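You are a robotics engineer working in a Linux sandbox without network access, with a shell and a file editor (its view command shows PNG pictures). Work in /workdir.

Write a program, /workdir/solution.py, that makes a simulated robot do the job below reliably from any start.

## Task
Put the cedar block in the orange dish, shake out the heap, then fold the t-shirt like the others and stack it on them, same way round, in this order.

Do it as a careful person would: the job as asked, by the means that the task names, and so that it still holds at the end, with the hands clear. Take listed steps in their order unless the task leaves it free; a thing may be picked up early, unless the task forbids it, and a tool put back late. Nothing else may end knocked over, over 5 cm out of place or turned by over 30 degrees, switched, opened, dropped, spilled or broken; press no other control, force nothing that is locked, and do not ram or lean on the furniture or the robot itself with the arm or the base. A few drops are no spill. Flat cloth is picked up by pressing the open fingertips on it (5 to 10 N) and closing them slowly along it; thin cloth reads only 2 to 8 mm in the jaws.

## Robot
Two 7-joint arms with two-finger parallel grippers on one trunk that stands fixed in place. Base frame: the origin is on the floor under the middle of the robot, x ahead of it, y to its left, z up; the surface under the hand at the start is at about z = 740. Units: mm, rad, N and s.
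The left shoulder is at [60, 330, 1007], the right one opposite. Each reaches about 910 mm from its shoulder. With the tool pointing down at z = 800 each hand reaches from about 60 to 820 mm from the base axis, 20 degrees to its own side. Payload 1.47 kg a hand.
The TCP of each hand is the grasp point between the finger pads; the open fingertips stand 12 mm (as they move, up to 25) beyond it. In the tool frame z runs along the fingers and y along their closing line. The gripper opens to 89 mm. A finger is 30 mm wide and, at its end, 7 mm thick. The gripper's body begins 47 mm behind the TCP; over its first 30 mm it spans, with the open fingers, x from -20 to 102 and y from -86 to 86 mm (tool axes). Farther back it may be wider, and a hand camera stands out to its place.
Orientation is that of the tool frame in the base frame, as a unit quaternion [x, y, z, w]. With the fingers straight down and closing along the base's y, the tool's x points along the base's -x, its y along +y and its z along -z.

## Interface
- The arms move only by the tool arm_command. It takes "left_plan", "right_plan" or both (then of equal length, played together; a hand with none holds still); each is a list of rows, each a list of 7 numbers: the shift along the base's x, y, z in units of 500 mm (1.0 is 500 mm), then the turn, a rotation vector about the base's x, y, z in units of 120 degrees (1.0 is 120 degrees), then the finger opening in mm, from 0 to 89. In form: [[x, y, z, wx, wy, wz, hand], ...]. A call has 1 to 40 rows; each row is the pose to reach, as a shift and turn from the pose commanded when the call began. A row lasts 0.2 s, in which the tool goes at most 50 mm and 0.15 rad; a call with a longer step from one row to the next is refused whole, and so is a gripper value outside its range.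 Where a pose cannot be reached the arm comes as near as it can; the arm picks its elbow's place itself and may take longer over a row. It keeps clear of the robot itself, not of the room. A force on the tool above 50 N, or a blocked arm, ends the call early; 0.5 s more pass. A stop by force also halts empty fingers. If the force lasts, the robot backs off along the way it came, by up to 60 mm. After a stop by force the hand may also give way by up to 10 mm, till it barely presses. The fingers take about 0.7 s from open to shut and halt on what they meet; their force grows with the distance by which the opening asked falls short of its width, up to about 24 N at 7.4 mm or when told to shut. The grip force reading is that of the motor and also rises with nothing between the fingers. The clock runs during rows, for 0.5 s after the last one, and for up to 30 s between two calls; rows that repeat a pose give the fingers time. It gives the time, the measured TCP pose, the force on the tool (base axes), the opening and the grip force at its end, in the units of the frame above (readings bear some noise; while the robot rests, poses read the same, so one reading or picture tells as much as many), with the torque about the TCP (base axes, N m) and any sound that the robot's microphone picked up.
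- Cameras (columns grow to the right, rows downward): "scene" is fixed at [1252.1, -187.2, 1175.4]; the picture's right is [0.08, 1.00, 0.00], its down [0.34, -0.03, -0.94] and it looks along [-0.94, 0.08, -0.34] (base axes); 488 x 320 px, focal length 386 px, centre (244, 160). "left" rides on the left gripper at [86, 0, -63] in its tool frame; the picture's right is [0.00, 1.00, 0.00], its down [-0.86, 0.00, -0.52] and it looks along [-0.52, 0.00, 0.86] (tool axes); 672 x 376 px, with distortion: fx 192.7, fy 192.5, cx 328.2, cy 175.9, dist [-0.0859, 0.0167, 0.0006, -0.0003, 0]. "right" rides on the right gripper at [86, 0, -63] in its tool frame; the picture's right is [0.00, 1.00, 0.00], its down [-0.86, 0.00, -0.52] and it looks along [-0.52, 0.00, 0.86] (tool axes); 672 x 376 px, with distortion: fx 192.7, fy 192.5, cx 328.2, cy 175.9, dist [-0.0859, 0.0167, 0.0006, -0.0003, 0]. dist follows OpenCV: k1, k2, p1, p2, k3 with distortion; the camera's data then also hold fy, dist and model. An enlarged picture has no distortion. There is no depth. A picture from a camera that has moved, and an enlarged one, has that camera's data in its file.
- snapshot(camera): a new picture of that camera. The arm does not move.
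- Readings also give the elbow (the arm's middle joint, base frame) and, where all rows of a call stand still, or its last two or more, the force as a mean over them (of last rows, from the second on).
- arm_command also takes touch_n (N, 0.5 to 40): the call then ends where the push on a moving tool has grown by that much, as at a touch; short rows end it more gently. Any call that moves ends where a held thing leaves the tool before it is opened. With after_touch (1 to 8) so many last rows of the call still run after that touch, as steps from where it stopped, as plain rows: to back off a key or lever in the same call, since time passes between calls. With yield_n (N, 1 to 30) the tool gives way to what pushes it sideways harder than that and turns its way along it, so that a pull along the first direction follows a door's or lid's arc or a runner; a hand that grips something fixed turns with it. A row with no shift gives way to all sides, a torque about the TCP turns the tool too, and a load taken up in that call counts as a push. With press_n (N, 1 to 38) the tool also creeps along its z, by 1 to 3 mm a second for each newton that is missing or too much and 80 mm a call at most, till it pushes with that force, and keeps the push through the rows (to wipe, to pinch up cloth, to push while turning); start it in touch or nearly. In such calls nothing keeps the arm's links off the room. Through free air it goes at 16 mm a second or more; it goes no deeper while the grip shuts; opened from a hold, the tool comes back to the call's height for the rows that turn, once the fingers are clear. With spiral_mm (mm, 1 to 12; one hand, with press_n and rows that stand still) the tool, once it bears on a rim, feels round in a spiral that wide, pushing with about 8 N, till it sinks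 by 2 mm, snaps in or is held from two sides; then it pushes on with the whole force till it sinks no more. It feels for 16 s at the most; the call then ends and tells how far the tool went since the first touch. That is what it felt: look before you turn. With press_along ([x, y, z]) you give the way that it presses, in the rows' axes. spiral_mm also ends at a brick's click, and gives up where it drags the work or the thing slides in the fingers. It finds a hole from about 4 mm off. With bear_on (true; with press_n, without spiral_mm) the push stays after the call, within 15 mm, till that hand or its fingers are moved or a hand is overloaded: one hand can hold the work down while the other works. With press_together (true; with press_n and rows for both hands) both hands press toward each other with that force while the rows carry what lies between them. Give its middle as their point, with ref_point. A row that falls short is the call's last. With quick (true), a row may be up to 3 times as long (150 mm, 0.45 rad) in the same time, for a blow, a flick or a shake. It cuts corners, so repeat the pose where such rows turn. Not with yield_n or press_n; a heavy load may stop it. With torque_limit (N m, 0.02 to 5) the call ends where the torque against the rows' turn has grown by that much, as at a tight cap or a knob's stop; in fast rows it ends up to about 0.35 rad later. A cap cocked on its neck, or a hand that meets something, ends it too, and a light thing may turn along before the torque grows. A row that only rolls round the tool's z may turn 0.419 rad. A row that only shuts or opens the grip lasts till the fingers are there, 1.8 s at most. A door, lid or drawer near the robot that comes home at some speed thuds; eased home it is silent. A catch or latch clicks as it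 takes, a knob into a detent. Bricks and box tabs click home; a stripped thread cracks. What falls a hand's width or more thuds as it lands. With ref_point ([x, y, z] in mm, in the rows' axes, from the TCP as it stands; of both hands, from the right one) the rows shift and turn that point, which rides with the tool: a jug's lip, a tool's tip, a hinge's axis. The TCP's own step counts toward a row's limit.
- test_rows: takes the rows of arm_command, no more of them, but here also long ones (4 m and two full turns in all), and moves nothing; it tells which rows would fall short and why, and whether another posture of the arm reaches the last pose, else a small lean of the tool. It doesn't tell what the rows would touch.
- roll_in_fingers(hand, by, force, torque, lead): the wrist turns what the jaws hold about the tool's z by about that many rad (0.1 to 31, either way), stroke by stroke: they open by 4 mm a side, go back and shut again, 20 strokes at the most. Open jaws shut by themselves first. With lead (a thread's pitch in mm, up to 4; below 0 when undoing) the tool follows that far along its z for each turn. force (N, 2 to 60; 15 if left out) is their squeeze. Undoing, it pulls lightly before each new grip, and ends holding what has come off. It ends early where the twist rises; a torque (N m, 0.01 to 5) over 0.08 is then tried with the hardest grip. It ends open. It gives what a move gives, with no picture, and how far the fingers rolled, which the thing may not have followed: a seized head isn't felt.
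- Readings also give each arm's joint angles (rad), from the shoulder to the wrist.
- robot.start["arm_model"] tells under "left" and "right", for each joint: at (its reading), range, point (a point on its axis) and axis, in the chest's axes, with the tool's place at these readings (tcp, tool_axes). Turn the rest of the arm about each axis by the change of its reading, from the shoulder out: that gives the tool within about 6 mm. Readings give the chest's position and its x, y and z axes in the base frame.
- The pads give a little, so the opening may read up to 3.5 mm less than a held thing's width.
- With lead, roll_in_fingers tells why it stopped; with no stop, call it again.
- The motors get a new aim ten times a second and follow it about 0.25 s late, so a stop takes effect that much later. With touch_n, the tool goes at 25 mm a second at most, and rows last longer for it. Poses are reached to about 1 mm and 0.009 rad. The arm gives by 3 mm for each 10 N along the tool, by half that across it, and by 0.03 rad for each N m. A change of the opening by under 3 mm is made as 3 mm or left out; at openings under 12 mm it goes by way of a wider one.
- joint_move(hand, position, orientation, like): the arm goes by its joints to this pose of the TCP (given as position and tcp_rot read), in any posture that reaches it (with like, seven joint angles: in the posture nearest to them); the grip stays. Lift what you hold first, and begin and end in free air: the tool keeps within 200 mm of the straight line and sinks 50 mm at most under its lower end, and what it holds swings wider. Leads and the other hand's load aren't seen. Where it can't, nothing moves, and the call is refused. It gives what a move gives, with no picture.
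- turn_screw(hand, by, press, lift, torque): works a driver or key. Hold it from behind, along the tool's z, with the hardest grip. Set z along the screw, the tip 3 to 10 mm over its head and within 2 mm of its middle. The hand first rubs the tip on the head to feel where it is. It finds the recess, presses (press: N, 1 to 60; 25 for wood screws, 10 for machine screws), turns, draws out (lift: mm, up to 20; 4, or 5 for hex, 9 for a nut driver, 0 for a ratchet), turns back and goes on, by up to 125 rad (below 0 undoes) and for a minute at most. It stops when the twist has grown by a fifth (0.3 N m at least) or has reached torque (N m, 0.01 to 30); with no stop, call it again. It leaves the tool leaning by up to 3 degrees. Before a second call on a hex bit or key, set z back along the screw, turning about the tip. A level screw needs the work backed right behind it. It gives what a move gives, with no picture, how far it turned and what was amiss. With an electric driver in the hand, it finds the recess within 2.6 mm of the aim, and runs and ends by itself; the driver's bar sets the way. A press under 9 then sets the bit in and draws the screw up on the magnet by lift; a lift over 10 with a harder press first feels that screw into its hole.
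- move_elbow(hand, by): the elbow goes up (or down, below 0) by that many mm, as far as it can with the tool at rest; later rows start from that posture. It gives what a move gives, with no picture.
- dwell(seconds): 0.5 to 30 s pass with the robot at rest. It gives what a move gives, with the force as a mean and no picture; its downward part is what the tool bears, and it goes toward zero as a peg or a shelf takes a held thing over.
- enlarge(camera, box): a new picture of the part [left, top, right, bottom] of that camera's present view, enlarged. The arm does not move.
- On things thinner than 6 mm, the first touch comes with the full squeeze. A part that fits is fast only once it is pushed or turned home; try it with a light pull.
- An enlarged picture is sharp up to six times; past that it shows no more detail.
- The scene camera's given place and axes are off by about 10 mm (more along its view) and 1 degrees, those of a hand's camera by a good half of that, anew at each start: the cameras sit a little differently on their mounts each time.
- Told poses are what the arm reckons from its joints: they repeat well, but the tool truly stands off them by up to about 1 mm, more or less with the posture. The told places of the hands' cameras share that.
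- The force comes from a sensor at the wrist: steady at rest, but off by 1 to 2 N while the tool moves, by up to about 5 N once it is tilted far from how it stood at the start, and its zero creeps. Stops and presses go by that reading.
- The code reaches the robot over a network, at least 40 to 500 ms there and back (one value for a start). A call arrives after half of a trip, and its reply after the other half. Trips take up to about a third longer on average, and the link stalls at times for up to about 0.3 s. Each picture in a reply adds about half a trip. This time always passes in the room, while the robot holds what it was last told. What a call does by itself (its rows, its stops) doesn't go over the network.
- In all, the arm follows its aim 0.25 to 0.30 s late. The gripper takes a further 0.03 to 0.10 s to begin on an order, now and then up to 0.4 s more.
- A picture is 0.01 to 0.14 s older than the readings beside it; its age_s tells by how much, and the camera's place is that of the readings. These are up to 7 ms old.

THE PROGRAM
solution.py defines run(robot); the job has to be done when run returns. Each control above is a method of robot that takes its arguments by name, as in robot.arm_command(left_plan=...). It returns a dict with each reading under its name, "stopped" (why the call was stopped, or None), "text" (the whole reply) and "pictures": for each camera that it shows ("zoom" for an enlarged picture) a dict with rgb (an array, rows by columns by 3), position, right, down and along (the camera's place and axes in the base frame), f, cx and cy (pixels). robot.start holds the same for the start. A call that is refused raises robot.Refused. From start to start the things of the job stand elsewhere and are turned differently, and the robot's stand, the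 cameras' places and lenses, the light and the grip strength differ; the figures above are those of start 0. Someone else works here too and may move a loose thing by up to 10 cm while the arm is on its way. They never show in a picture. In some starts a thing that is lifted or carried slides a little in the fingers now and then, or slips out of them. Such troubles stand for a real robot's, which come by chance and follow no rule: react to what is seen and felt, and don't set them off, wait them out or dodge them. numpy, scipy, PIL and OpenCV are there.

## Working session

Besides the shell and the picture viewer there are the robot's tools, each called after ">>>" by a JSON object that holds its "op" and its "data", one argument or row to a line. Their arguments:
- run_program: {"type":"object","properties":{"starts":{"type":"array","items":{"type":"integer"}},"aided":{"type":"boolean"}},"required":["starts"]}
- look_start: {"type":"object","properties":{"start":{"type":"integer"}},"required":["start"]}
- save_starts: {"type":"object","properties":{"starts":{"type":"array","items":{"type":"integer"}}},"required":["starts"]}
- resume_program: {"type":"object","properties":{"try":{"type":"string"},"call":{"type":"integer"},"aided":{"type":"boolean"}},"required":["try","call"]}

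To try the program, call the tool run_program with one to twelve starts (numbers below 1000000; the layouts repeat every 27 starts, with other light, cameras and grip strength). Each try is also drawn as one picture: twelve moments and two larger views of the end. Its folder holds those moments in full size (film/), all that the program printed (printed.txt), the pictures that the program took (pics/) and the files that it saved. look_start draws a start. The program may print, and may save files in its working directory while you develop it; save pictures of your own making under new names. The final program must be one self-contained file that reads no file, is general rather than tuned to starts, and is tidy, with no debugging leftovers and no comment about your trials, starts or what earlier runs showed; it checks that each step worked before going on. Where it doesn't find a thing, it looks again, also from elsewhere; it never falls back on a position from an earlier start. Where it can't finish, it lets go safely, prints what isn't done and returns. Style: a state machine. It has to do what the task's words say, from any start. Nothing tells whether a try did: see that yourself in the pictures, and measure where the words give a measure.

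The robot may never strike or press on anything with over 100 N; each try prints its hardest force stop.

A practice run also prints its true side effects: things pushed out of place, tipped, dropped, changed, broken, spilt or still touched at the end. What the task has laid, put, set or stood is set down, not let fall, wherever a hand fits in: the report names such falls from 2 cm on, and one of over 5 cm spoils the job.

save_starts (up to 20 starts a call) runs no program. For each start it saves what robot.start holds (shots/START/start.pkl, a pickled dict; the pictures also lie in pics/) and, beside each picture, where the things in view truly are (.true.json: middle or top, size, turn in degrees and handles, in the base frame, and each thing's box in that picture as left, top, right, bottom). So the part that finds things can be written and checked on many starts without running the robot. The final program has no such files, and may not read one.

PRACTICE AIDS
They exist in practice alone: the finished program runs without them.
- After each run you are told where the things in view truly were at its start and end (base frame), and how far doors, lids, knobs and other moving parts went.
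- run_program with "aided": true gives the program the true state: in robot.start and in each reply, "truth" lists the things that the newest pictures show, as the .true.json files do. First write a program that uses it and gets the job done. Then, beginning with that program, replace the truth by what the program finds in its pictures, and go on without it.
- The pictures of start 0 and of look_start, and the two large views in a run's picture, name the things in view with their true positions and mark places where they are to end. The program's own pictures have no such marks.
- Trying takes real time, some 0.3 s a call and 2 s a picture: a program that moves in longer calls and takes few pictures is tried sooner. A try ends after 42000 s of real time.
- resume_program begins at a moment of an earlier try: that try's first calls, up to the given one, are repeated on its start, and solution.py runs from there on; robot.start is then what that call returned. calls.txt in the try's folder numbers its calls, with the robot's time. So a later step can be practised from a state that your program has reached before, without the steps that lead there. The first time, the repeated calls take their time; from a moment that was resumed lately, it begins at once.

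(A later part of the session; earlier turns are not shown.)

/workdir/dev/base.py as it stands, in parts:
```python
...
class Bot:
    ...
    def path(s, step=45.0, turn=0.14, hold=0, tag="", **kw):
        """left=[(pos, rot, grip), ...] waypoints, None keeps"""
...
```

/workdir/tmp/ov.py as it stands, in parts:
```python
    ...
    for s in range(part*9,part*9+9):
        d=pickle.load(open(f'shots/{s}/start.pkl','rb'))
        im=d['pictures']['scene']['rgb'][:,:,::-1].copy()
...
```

```bash
cd /workdir; R=$(ls -d runs/* | tail -1); echo $R; cut -c1-400 $R/printed.txt; ls $R/pics
```

```text
runs/005_start0
[go] t=2.1 real=6 stop=None l:[450.0, 50.0, 800.0] w88.8 F[0.5, -0.1, 0.4] r:[400.0, -300.0, 1000.0] w88.8 F[-0.2, -0.2, 0.0]
[] t=3.4 real=9 stop=None l:[450.0, 50.0, 772.0] w88.8 F[-0.2, 0.0, 0.1] r:[400.0, -300.0, 1000.0] w88.8 F[-0.1, -0.1, -0.1]
[touch 89] t=5.8 real=15 stop=stopped in row 9 (left hand): the force on the tool changed by as much as was asked; the commanded pose now lies on the row's line, as far along as the tool got l:[450.0, 50.0, 752.0] w88.8 F[0.1, 0.1, 0.3] r:[400.0, -300.0, 1000.0] w88.8 F[0.0, -0.1, -0.1]
[449.8, 49.9, 752.4] [0.1, 0.1, 0.3] 88.8
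[] t=7.2 real=19 stop=None l:[450.0, 50.0, 772.0] w60.0 F[0.0, 0.1, -0.1] r:[400.0, -300.0, 1000.0] w88.8 F[0.0, -0.1, 0.2]
[touch 60] t=9.0 real=24 stop=stopped in row 6 (left hand): the force on the tool changed by as much as was asked; the commanded pose now lies on the row's line, as far along as the tool got l:[450.0, 50.0, 761.0] w60.0 F[-0.1, 0.1, 0.0] r:[400.0, -300.0, 1000.0] w88.8 F[0.1, 0.0, 0.1]
[449.6, 49.9, 761.3] [-0.1, 0.1, 0.0] 60.0
[] t=10.3 real=27 stop=None l:[450.0, 50.0, 772.0] w44.9 F[0.0, 0.1, 0.0] r:[400.0, -300.0, 1000.0] w88.8 F[0.0, 0.0, -0.1]
[touch 45] t=12.0 real=32 stop=stopped in row 5 (left hand): the force on the tool changed by as much as was asked; the commanded pose now lies on the row's line, as far along as the tool got l:[450.0, 50.0, 764.0] w44.9 F[0.0, 0.3, 0.8] r:[400.0, -300.0, 1000.0] w88.8 F[0.0, -0.1, 0.0]
[450.5, 50.4, 763.7] [0.0, 0.3, 0.8] 44.9
[] t=13.3 real=36 stop=None l:[450.0, 50.0, 772.0] w30.0 F[0.0, 0.1, -0.2] r:[400.0, -300.0, 1000.0] w88.8 F[-0.1, -0.2, 0.0]
[touch 30] t=14.9 real=41 stop=stopped in row 4 (left hand): the force on the tool changed by as much as was asked; the commanded pose now lies on the row's line, as far along as the tool got l:[450.0, 50.0, 765.0] w30.0 F[0.1, 0.0, 0.0] r:[400.0, -300.0, 1000.0] w88.8 F[0.0, 0.0, -0.2]
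[449.9, 50.3, 765.2] [0.1, 0.0, 0.0] 30.0
[] t=16.2 real=44 stop=None l:[450.0, 49.0, 772.0] w14.9 F[0.1, 0.0, -0.1] r:[400.0, -300.0, 1000.0] w88.8 F[-0.1, 0.0, 0.1]
[touch 15] t=17.8 real=48 stop=stopped in row 4 (left hand): the force on the tool changed by as much as was asked; the commanded pose now lies on the row's line, as far along as the tool got l:[450.0, 50.0, 765.0] w14.9 F[0.1, 0.1, 0.2] r:[400.0, -300.0, 1000.0] w88.8 F[0.0, 0.0, 0.0]
[450.1, 49.6, 765.4] [0.1, 0.1, 0.2] 14.9
[] t=19.1 real=52 stop=None l:[450.0, 50.0, 772.0] w0.0 F[0.1, 0.2, 0.1] r:[400.0, -300.0, 1000.0] w88.8 F[-0.3, 0.1, 0.2]
[touch 0] t=20.7 real=56 stop=stopped in row 4 (left hand): the force on the tool changed by as much as was asked; the commanded pose now lies on the row's line, as far along as the tool got l:[450.0, 51.0, 764.0] w0.0 F[-0.2, 0.2, 0.7] r:[400.0, -300.0, 1000.0] w88.8 F[-0.2, 0.2, 0.0]
[450.2, 50.6, 764.5] [-0.2, 0.2, 0.7] 0.0
time: 20.7
left_position: [450.2, 50.6, 764.5]
left_tcp_rot: [0.0, 1.0, 0.0, 0.0]
left_contact_force: [-0.2, 0.2, 0.7]
left_wrist_torque: [-0.02, -0.02, 0.01]
left_grip_width: 0.0
left_gripper_force: 19.9
left_joint angles: [0.218, 0.41, 0.398, 2.197, -0.284, 0.583, -2.316]
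left_elbow: [212.8, 275.0, 1256.9]
right_position: [400.3, -300.1, 1000.2]
right_tcp_rot: [0.001, 1.0, 0.0, 0.001]
right_contact_force: [-0.2, 0.2, 0.0]
right_wrist_torque: [-0.03, -0.02, 0.01]
right_grip_width: 88.8
right_gripper_force: 0.0
right_joint angles: [1.405, -0.97, -0.934, 2.323, -0.726, 1.541, -2.363]
right_elbow: [64.0, -558.3, 1198.2]
left joints allow a turn about the tool's z of: [1.222, -6.283]
chest position: [-0.0, 0.0, 1006.9]
chest axes: [[1.0, 0.0, 0.0], [0.0, 1.0, 0.0], [0.0, 0.0, 1.0]]
stopped in row 4 (left hand): the force on the tool changed by as much as was asked; the commanded pose now lies on the row's line, as far along as the tool got
[] t=22.3 real=60 stop=None l:[449.0, 50.0, 900.0] w39.6 F[-0.1, 0.3, -0.1] r:[400.0, -300.0, 1000.0] w88.8 F[-0.2, 0.2, 0.0]
[] t=23.8 real=63 stop=None l:[560.0, 164.0, 900.0] w39.6 F[0.0, -0.1, 0.2] r:[400.0, -300.0, 1000.0] w88.8 F[-0.1, 0.0, 0.0]
[] t=27.2 real=139 stop=None l:[563.0, 166.0, 776.0] w36.7 F[-0.1, -0.4, 1.5] r:[400.0, -300.0, 1000.0] w88.8 F[-0.3, 0.2, 0.0]
[touch] t=28.7 real=223 stop=stopped in row 4 (left hand): the force on the tool changed by as much as was asked; the commanded pose now lies on the row's line, as far along as the tool got l:[563.0, 166.0, 775.0] w35.3 F[0.1, -0.1, 2.8] r:[400.0, -300.0, 1000.0] w88.8 F[-0.5, 0.0, 0.3]
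[pinch] t=33.2 real=457 stop=None l:[564.0, 166.0, 772.0] w4.1 F[0.4, 0.2, 6.6] r:[400.0, -300.0, 1000.0] w88.8 F[-0.2, 0.1, 0.4]
time: 33.2
left_position: [564.4, 165.6, 772.4]
left_tcp_rot: [0.709, -0.705, 0.002, -0.003]
left_contact_force: [0.4, 0.2, 6.6]
left_mean force: [1.1, 0.0, 6.2]
left_wrist_torque: [0.03, -0.08, -0.01]
left_grip_width: 4.1
left_gripper_force: 23.8
left_joint angles: [0.211, 0.483, 0.108, 2.002, -0.089, 0.653, -1.185]
left_elbow: [237.0, 286.1, 1241.9]
right_position: [400.2, -300.1, 1000.2]
right_tcp_rot: [0.001, 1.0, 0.0, 0.001]
right_contact_force: [-0.2, 0.1, 0.4]
right_mean force: [-0.26, 0.09, 0.18]
right_wrist_torque: [-0.02, -0.04, 0.0]
right_grip_width: 88.8
right_gripper_force: 0.0
right_joint angles: [1.403, -0.969, -0.934, 2.323, -0.724, 1.541, -2.363]
right_elbow: [64.0, -558.1, 1199.0]
left joints allow a turn about the tool's z of: [2.443, -4.887]
chest position: [-0.1, 0.0, 1006.9]
chest axes: [[1.0, 0.0, 0.0001], [0.0, 1.0, 0.0], [-0.0001, 0.0, 1.0]]
[lift] t=35.2 real=539 stop=None l:[498.0, 100.0, 816.0] w3.6 F[0.2, 0.3, -0.4] r:[400.0, -300.0, 1000.0] w88.8 F[-0.3, 0.0, 0.3]
[lift] t=38.0 real=616 stop=None l:[450.0, 50.0, 1100.0] w3.6 F[0.4, 0.2, -0.8] r:[400.0, -300.0, 1000.0] w88.8 F[-0.1, 0.0, 0.3]
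{'name': 'pink daisy t-shirt', 'centre': [457.0, 63.0, 894.0], 'corners': [[445.0, -31.0, 777.0], [515.0, -25.0, 742.0], [493.0, 151.0, 873.0], [397.0, 101.0, 1049.0]], 'top_z': 1092.0, 'own_corners': [[411.0, 59.0, 819.0], [485.0, 48.0, 742.0], [466.0, 100.0, 741.0], [438.0, 45.0, 1009.0]], 'lies_open': 0.13, 'neck': [458.0, 134.0, 915.0]}
[lift] t=40.5 real=664 stop=None l:[411.0, 50.0, 1290.0] w3.6 F[-0.1, 0.1, -0.5] r:[400.0, -300.0, 1000.0] w88.8 F[-0.1, 0.0, 0.2]
{'name': 'pink daisy t-shirt', 'centre': [409.0, 60.0, 1079.0], 'corners': [[437.0, -46.0, 938.0], [445.0, 154.0, 1062.0], [359.0, 116.0, 944.0], [381.0, -39.0, 975.0]], 'top_z': 1282.0, 'own_corners': [[356.0, 48.0, 1009.0], [443.0, 37.0, 854.0], [376.0, 85.0, 896.0], [398.0, 45.0, 1199.0]], 'lies_open': 0.12, 'neck': [413.0, 134.0, 1105.0]}
time: 40.5
left_position: [411.0, 49.5, 1290.5]
left_tcp_rot: [0.707, -0.707, 0.0, 0.0]
left_contact_force: [-0.1, 0.1, -0.5]
left_wrist_torque: [-0.02, -0.04, -0.01]
left_grip_width: 3.6
left_gripper_force: 24.0
left_joint angles: [0.6, 0.469, 0.255, 0.344, -0.159, 2.335, -0.852]
left_elbow: [198.8, 218.0, 1245.1]
left hand out of reach, approached as far as the arm can: row 7 (row 7: the arm is stretched; short by 29.0 mm and 0.0 rad)
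right_position: [400.3, -300.3, 1000.1]
right_tcp_rot: [0.001, 1.0, 0.0, 0.001]
right_contact_force: [-0.1, 0.0, 0.2]
right_wrist_torque: [0.0, -0.02, 0.0]
right_grip_width: 88.8
right_gripper_force: 0.0
right_joint angles: [1.403, -0.969, -0.934, 2.323, -0.726, 1.541, -2.365]
right_elbow: [64.0, -558.1, 1199.0]
left joints allow a turn about the tool's z of: [2.269, -4.014]
chest position: [0.1, 0.0, 1006.9]
chest axes: [[1.0, 0.0, -0.0001], [0.0, 1.0, 0.0], [0.0001, 0.0, 1.0]]
000_left.json
000_left.png
000_right.json
000_right.png
000_scene.json
000_scene.png
020_left.json
020_left.png
025_left.json
025_left.png
027_scene.json
027_scene.png
029_scene.json
029_scene.png
031_scene.json
031_scene.png
032_left.json
032_left.png
```

```bash
cd /workdir; cat > dev/mont.py <<'E'
import sys,cv2,numpy as np,glob
def mont(files,out,cols=2,w=672):
    ims=[]
    for f in files:
        im=cv2.imread(f); h=int(im.shape[0]*w/im.shape[1]); im=cv2.resize(im,(w,h),interpolation=cv2.INTER_CUBIC if w>im.shape[1] else cv2.INTER_AREA)
        cv2.putText(im,'/'.join(f.split('/')[-3::2])[:-4],(4,16),0,0.5,(0,0,0),3);cv2.putText(im,'/'.join(f.split('/')[-3::2])[:-4],(4,16),0,0.5,(0,255,255),1); ims.append(im)
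    rows=[]
    for i in range(0,len(ims),cols):
        r=ims[i:i+cols]; H=max(x.shape[0] for x in r)
        r=[cv2.copyMakeBorder(x,0,H-x.shape[0],0,0,0) for x in r]
        r+= [np.zeros_like(r[0])]*(cols-len(r)); rows.append(np.hstack(r))
    cv2.imwrite(out,np.vstack(rows))
if __name__=='__main__':
    mont(sys.argv[3:],'/workdir/tmp/m.png',int(sys.argv[1]),int(sys.argv[2]))
E
python3 dev/mont.py 2 672 runs/005_start0/pics/0[23]*.png; ps aux | head -20
```

```text
USER       PID %CPU %MEM    VSZ   RSS TTY      STAT START   TIME COMMAND
root         1  0.2  0.3  64680 12812 ?        S<Ll 17:57   0:05 /process_api --firecracker-init --addr 0.0.0.0:2024 --max-ws-buffer-size 32768 --block-local-connections --log-vsock-port 5002 --control-vsock-port 5001 --listen-vsock-port 2024 --tcp-readiness-only --auth-required
root         2  0.0  0.0      0     0 ?        S    17:57   0:00 [kthreadd]
root         3  0.0  0.0      0     0 ?        S    17:57   0:00 [pool_workqueue_release]
root         4  0.0  0.0      0     0 ?        I<   17:57   0:00 [kworker/R-rcu_gp]
root         5  0.0  0.0      0     0 ?        I<   17:57   0:00 [kworker/R-sync_wq]
root         6  0.0  0.0      0     0 ?        I<   17:57   0:00 [kworker/R-kvfree_rcu_reclaim]
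root         7  0.0  0.0      0     0 ?        I<   17:57   0:00 [kworker/R-slub_flushwq]
root         8  0.0  0.0      0     0 ?        I<   17:57   0:00 [kworker/R-netns]
root        10  0.0  0.0      0     0 ?        I<   17:57   0:00 [kworker/0:0H-kblockd]
root        13  0.0  0.0      0     0 ?        I<   17:57   0:00 [kworker/R-mm_percpu_wq]
root        14  0.0  0.0      0     0 ?        S    17:57   0:00 [ksoftirqd/0]
root        15  0.0  0.0      0     0 ?        I    17:57   0:00 [rcu_preempt]
root        16  0.0  0.0      0     0 ?        S    17:57   0:00 [rcu_exp_par_gp_kthread_worker/0]
root        17  0.0  0.0      0     0 ?        S    17:57   0:00 [rcu_exp_gp_kthread_worker]
root        18  0.0  0.0      0     0 ?        S    17:57   0:00 [migration/0]
root        19  0.0  0.0      0     0 ?        I<   17:57   0:00 [kworker/R-vmap_drain]
root        20  0.0  0.0      0     0 ?        I<   17:57   0:00 [kworker/R-vmap_drain_helpers]
root        21  0.0  0.0      0     0 ?        S    17:57   0:00 [cpuhp/0]
root        22  0.0  0.0      0     0 ?        S    17:57   0:00 [cpuhp/1]
```

View /workdir/tmp/m.png

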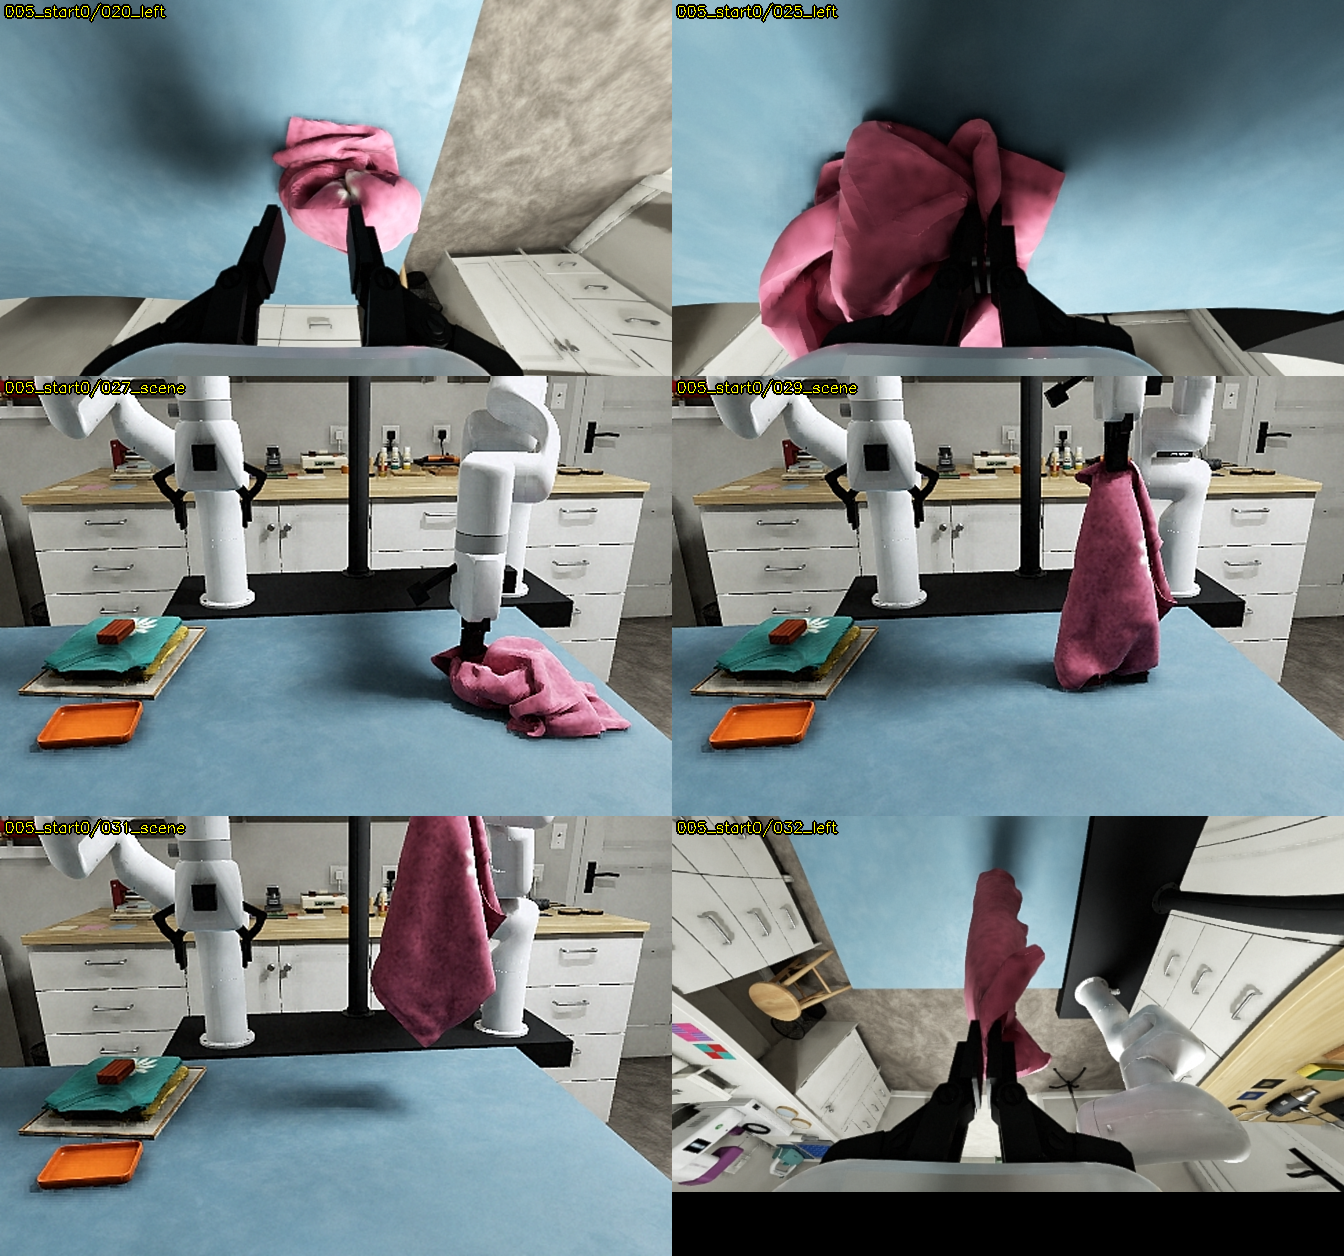

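View /workdir/tmp/m.png

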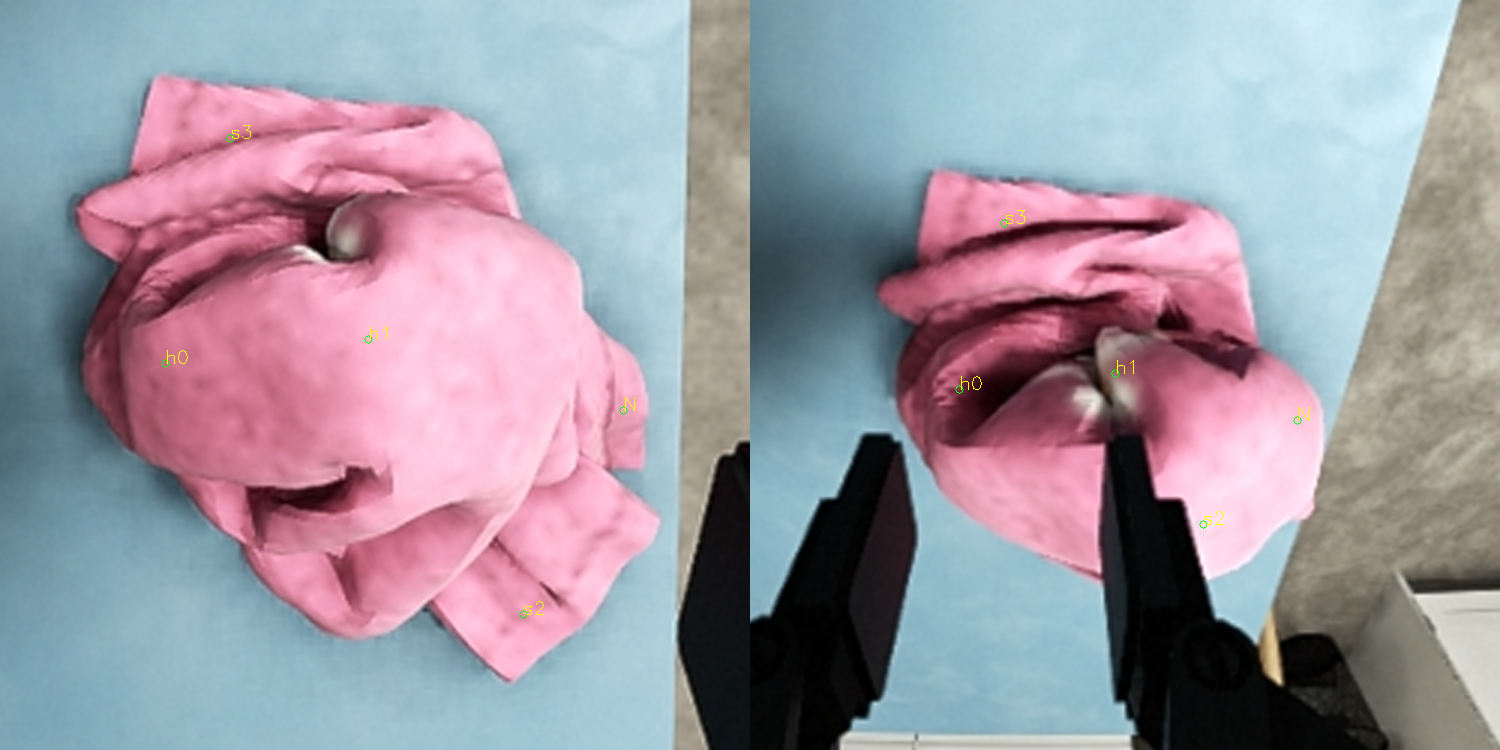

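```bash
cd /workdir; cat >> dev/viz.py <<'E'
def unproj(p,uv,z=740.):
    uv=np.atleast_2d(np.array(uv,float))
    if 'dist' in p:
        K=np.array([[p['f'],0,p['cx']],[0,p['fy'],p['cy']],[0,0,1]])
        n=cv2.undistortPointsIter(uv[:,None],K,np.array(p['dist']),None,None,(3,50,1e-8))[:,0]
    else: n=(uv-[p['cx'],p['cy']])/p['f']
    d=n[:,:1]*p['right']+n[:,1:]*p['down']+p['along']
    return p['position']+d*((z-p['position'][2])/d[:,2])[:,None]
def ortho(p,x0,x1,y0,y1,z=740.,res=2.):
    X,Y=np.meshgrid(np.arange(x1,x0,-res),np.arange(y1,y0,-res),indexing='ij')
    P=np.c_[X.ravel(),Y.ravel(),np.full(X.size,z)]
    uv=proj(p,P); d=(P-p['position']); zz=d@p['along']
    bad=(zz<=0)|(np.hypot(d@p['right'],d@p['down'])>2.6*zz); uv[bad]=-10
    return cv2.remap(p['rgb'][:,:,::-1],uv[:,0].reshape(X.shape).astype('f4'),uv[:,1].reshape(X.shape).astype('f4'),cv2.INTER_LINEAR)
E
python3 - <<'E'
import sys; sys.path.insert(0,'dev')
from viz import *
p,T=pickle.load(open('runs/004_start0/lz.pkl','rb'))
a=np.radians(76);R=np.array([[np.cos(a),np.sin(a)],[-np.sin(a),np.cos(a)]])
for n,(u,v) in dict(tip3=(160,75),sh3=(440,105),cuff3=(132,170),low3=(76,210),tip2=(510,682),sh2=(428,603),cuff2=(660,520),arm2=(582,455)).items():
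    P=unproj(p,[u/3+220,v/3+120],743)[0]; print(n,P.round(),(R@(P[:2]-[627,205])).round())
ims=[]
for s in [0,1,4,5,9,14,22,24,15,3,8,26]:
    d=pickle.load(open(f'shots/{s}/start.pkl','rb'))
    o=[ortho(d['pictures'][c],0,1400,-1400,1100,res=5) for c in ['left','right','scene']]
    im=np.where(o[2].sum(2,keepdims=True)>0,o[2],0)
    for k in (0,1):
        hsv=cv2.cvtColor(o[k],cv2.COLOR_BGR2HSV); m=(hsv[...,0]>85)&(hsv[...,0]<115)&(hsv[...,1]>40)&(hsv[...,2]>60)
        im=np.where(m[...,None]|(im.sum(2,keepdims=True)==0),o[k],im)
    im=np.ascontiguousarray(im.astype('u1'))
    for y in (330,-330): cv2.circle(im,(int((1100-y)/5),int((1400-60)/5)),int(720/5),(0,0,255),1)
    cv2.putText(im,str(s),(5,20),0,0.7,(0,0,255),2); ims.append(im)
cv2.imwrite('tmp/m.png',np.vstack([np.hstack(ims[i*3:i*3+3]) for i in range(4)]))
E
```

```text
tip3 [529. 125. 743.] [-102.   76.]
sh3 [539. 223. 743.] [-4. 89.]
cuff3 [562. 114. 743.] [-104.   41.]
low3 [576.  94. 743.] [-120.   22.]
tip2 [750. 250. 743.] [  73. -108.]
sh2 [720. 220. 743.] [ 37. -87.]
cuff2 [689. 304. 743.] [111. -36.]
arm2 [665. 275. 743.] [ 77. -20.]
```

View /workdir/tmp/m.png

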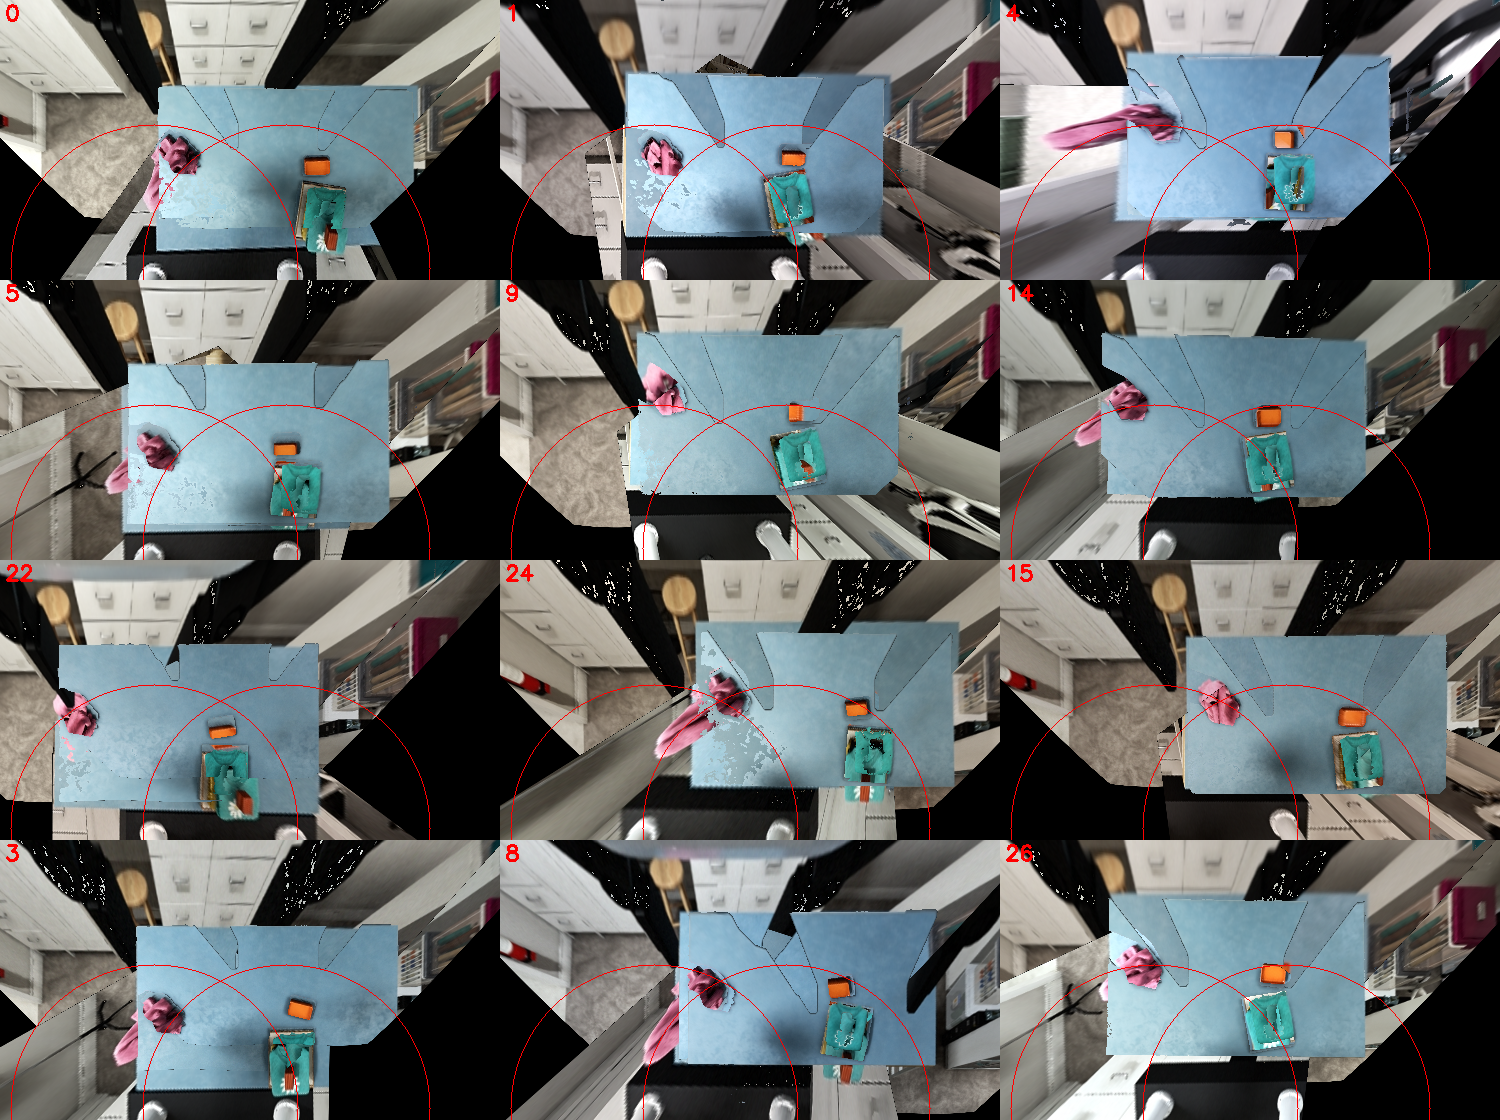

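```bash
cd /workdir; cat > dev/base.py <<'E'
import math, time, pickle, os
import numpy as np
import cv2
from scipy.spatial.transform import Rotation as Rot

HANDS = ("left", "right")
SIDE = {"left": 1, "right": -1}
DOWN = Rot.from_quat([0, 1, 0, 0])
SHOULDER = {h: np.array([60.0, 330.0 * SIDE[h], 1007.0]) for h in HANDS}
TABLE = 740.0

def unit(v):
    v = np.array(v, float); return v / np.linalg.norm(v)
def heading(v): return math.degrees(math.atan2(v[1], v[0]))
def direction(a): return np.array([math.cos(math.radians(a)), math.sin(math.radians(a))])
def perp(v): return np.array([-v[1], v[0]])

# state vector: x y z yaw leanx leany grip
def rot_of(q):
    return Rot.from_rotvec(np.radians([q[5], -q[4], 0.0])) * Rot.from_euler("z", q[3], degrees=True) * DOWN
def azimuth(h, p): return heading(np.array(p[:2]) - SHOULDER[h][:2])
def state_of(h, rep, near=None):
    p = np.array(rep[h + "_position"], float); R = Rot.from_quat(rep[h + "_tcp_rot"])
    z = R.apply([0, 0, 1]); a = math.degrees(math.acos(np.clip(-z[2], -1, 1)))
    lean = a * z[:2] / max(np.linalg.norm(z[:2]), 1e-9)
    yaw = heading((Rot.from_rotvec(np.radians([lean[1], -lean[0], 0])).inv() * R).apply([-1, 0, 0]))
    if near is None:
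        j7 = math.degrees(rep[h + "_joint angles"][6])
        near = azimuth(h, p) + SIDE[h] * (180 + j7)
    yaw += 360 * round((near - yaw) / 360)
    return np.array([*p, yaw, *lean, rep[h + "_grip_width"]])
def stretch(h, q):
    z = rot_of(q).apply([0, 0, 1]); d = np.array(q[:3]) - 247 * z - SHOULDER[h]
    ax = d @ z
    return math.hypot(ax, math.sqrt(max(d @ d - ax * ax, 0)) - 76)
def yaw_for(h, p, closing, mid=180):
    """yaw with the closing line along the given heading"""
    yaw = closing - 90; want = azimuth(h, p) + SIDE[h] * mid
    return yaw + 180 * round((want - yaw) / 180)
def leaned(h, q, along=None, limit=632):
    q = np.array(q, float); d = direction(azimuth(h, q)) if along is None else along
    for a in range(0, 90, 2):
        q[4:6] = a * d
        if stretch(h, q) <= limit: break
    return q

class Bot:
    def __init__(s, robot):
        s.r = robot; s.last = robot.start; s.t0 = time.time()
        s.q = {h: state_of(h, s.last) for h in HANDS}
        for h in HANDS:
            w = s.q[h][6]; s.q[h][6] = 89 if w > 85 else 0 if s.last[h + "_gripper_force"] > 10 else w
        s.truth = robot.start.get("truth")
    def note(s, rep):
        if "left_position" in rep:
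            s.last = rep
            for h in HANDS: s.q[h][:6] = state_of(h, rep, s.q[h][3])[:6]
        if rep.get("truth") is not None: s.truth = rep["truth"]
        return rep
    def status(s, tag=""):
        r = s.last
        print(f"[{tag}] t={r['time']:.1f} real={time.time()-s.t0:.0f}", *[f"{h[0]}:{np.round(s.q[h][:6]).astype(int).tolist()} w{r[h+'_grip_width']} F{r[h+'_contact_force']} j7={r[h+'_joint angles'][6]}" for h in HANDS], (r['stopped'] or '')[:70], *[l for l in r["text"].split("\n") if "reach" in l], flush=True)
    def at(s, h, p=None, yaw=None, lean=None, grip=None, z=None, base=None):
        q = (s.q[h] if base is None else base).copy()
        if p is not None: q[:len(p)] = p
        if z is not None: q[2] = z
        if yaw is not None: q[3] = yaw
        if lean is not None: q[4:6] = lean
        if grip is not None: q[6] = grip
        return q
    def path(s, ways, step=45.0, turn=0.14, hold=0, tag="", **kw):
        cur = {h: s.q[h].copy() for h in ways}; rows = {h: [] for h in ways}
        for i in range(len(next(iter(ways.values())))):
            n = 1
            for h in ways:
                d = ways[h][i] - cur[h]
                n = max(n, math.ceil(np.linalg.norm(d[:3]) / step), math.ceil(math.radians(np.linalg.norm(d[3:6])) / turn))
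            for h in ways:
                rows[h] += [cur[h] + (ways[h][i] - cur[h]) * k / n for k in range(1, n + 1)]
                cur[h] = np.array(ways[h][i], float)
        for h in ways: rows[h] += [rows[h][-1]] * hold
        return s.rows(rows, tag, **kw)
    def enc(s, h, rows):
        p0, r0 = s.q[h][:3], rot_of(s.q[h]); out = []; prev = np.zeros(3)
        for q in rows:
            w = (rot_of(q) * r0.inv()).as_rotvec()
            out.append([float(v) for v in (*((q[:3] - p0) / 500), *(w / math.radians(120)), q[6])])
        return out
    def rows(s, rows, tag="", **kw):
        n = len(next(iter(rows.values()))); a = 0
        while a < n:
            e = min(a + 40, n)
            while e > a + 1 and any(np.linalg.norm((r - s.q[h])[3:6]) > 170 for h in rows for r in rows[h][a:e]): e -= 1
            rep = s.r.arm_command(**{h + "_plan": s.enc(h, rows[h][a:e]) for h in rows}, **kw)
            for h in rows:
                s.q[h][6] = rows[h][e - 1][6]
                if not rep["stopped"]: s.q[h][3] = rows[h][e - 1][3]
            s.note(rep); a = e
            if rep["stopped"]: break
        s.status(tag)
        return rep
    def snap(s, cam, name=None):
        rep = s.note(s.r.snapshot(camera=cam))
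        p = rep["pictures"][cam]
        if name: pickle.dump((p, rep.get("truth")), open(name + ".pkl", "wb"))
        return p
    def zoom(s, cam, box, name=None):
        rep = s.note(s.r.enlarge(camera=cam, box=[int(v) for v in box]))
        p = rep["pictures"]["zoom"]
        if name: pickle.dump((p, rep.get("truth")), open(name + ".pkl", "wb"))
        return p
    def thing(s, key):
        return ([t for t in s.truth if key in t["name"] and "centre" in t] + [None])[0]
    def shirt(s):
        t = s.thing("pink")
        if t: print("   shirt", {k: t[k] for k in ("own_corners", "neck", "lies_open", "top_z")}, flush=True)
        return t
E
cat > dev/e3.py <<'E'
def run(robot):
    b = Bot(robot); b.status("start")
    t = b.thing("pink"); tray = np.array(b.thing("tray")["centre"])
    c = np.array(t["centre"][:2]); ex = unit(np.array(t["neck"][:2]) - c); ey = perp(ex)
    W = lambda u, v: c + u * ex + v * ey
    var = {627: 0, 531: 1, 567: 2, 587: 3}[min((627, 531, 567, 587), key=lambda x: abs(x - c[0]))]
    print("variant", var)
    tips = {"right": (W(-102, 76), unit(W(-4, 89) - W(-102, 76)), W(-104, 41)), "left": (W(73, -108), unit(W(37, -87) - W(73, -108)), W(111, -36))}
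    G = {}
    for h, (tip, e, cuff) in tips.items():
        n = perp(e); n *= np.sign(n @ (cuff - tip))
        p, cl, g = [(tip + 22 * e + 21 * n, n, 30), (tip + 30 * e + 14 * n, e, 40), (tip + 20 * e + 8 * n, n, 40), (tip + 22 * e + 22 * n, e + n, 30)][var]
        G[h] = np.array([*p, 900, yaw_for(h, p, heading(cl), 150), 0, 0, g])
        print(h, G[h], stretch(h, G[h]))
    b.path({h: [b.at(h, base=G[h], z=950), b.at(h, base=G[h], z=880)] for h in HANDS}, tag="over")
    b.snap("left", "l0"); b.snap("right", "r0")
    b.path({h: [b.at(h, base=G[h], z=767 if G[h][6] < 35 else 766)] for h in HANDS}, tag="down")
    rows = {h: [b.at(h, grip=g) for g in G[h][6] * np.array([1, 1, .85, .7, .55, .4, .2, 0, 0])] for h in HANDS}
    b.rows(rows, "pinch", press_n=7)
    b.snap("left", "l1"); b.snap("right", "r1")
    y0 = tray[1] + 460; x0 = tray[0] - 180
    up = {h: leaned(h, [x0 + 330, y0 + 215 * SIDE[h], 1240, yaw_for(h, (500, y0), 0, 150), 0, 0, 0], limit=600) for h in HANDS}
    for h in HANDS:
        up[h][3] = 90 + 180 * round((b.q[h][3] - 90) / 180)
        if abs(up[h][3] - azimuth(h, up[h])) < 30: up[h][3] += 180 * SIDE[h]
    mid = {h: (b.q[h] + up[h]) / 2 for h in HANDS}
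    b.path({h: [b.at(h, z=820), mid[h]] for h in HANDS}, tag="lift")
    b.snap("scene", "s1"); b.shirt()
    b.path({h: [up[h]] for h in HANDS}, tag="lift")
    b.snap("scene", "s2"); b.shirt()
    if min(b.last[h + "_grip_width"] for h in HANDS) < 0.5: return
    b.path({h: [b.q[h] + [0, 70 * SIDE[h], 0, 0, 0, 0, 0]] for h in HANDS}, step=5, touch_n=3, tag="stretch")
    b.snap("scene", "s3"); b.shirt()
E
cat dev/base.py dev/e3.py > solution.py
```

```text
(no output)
```

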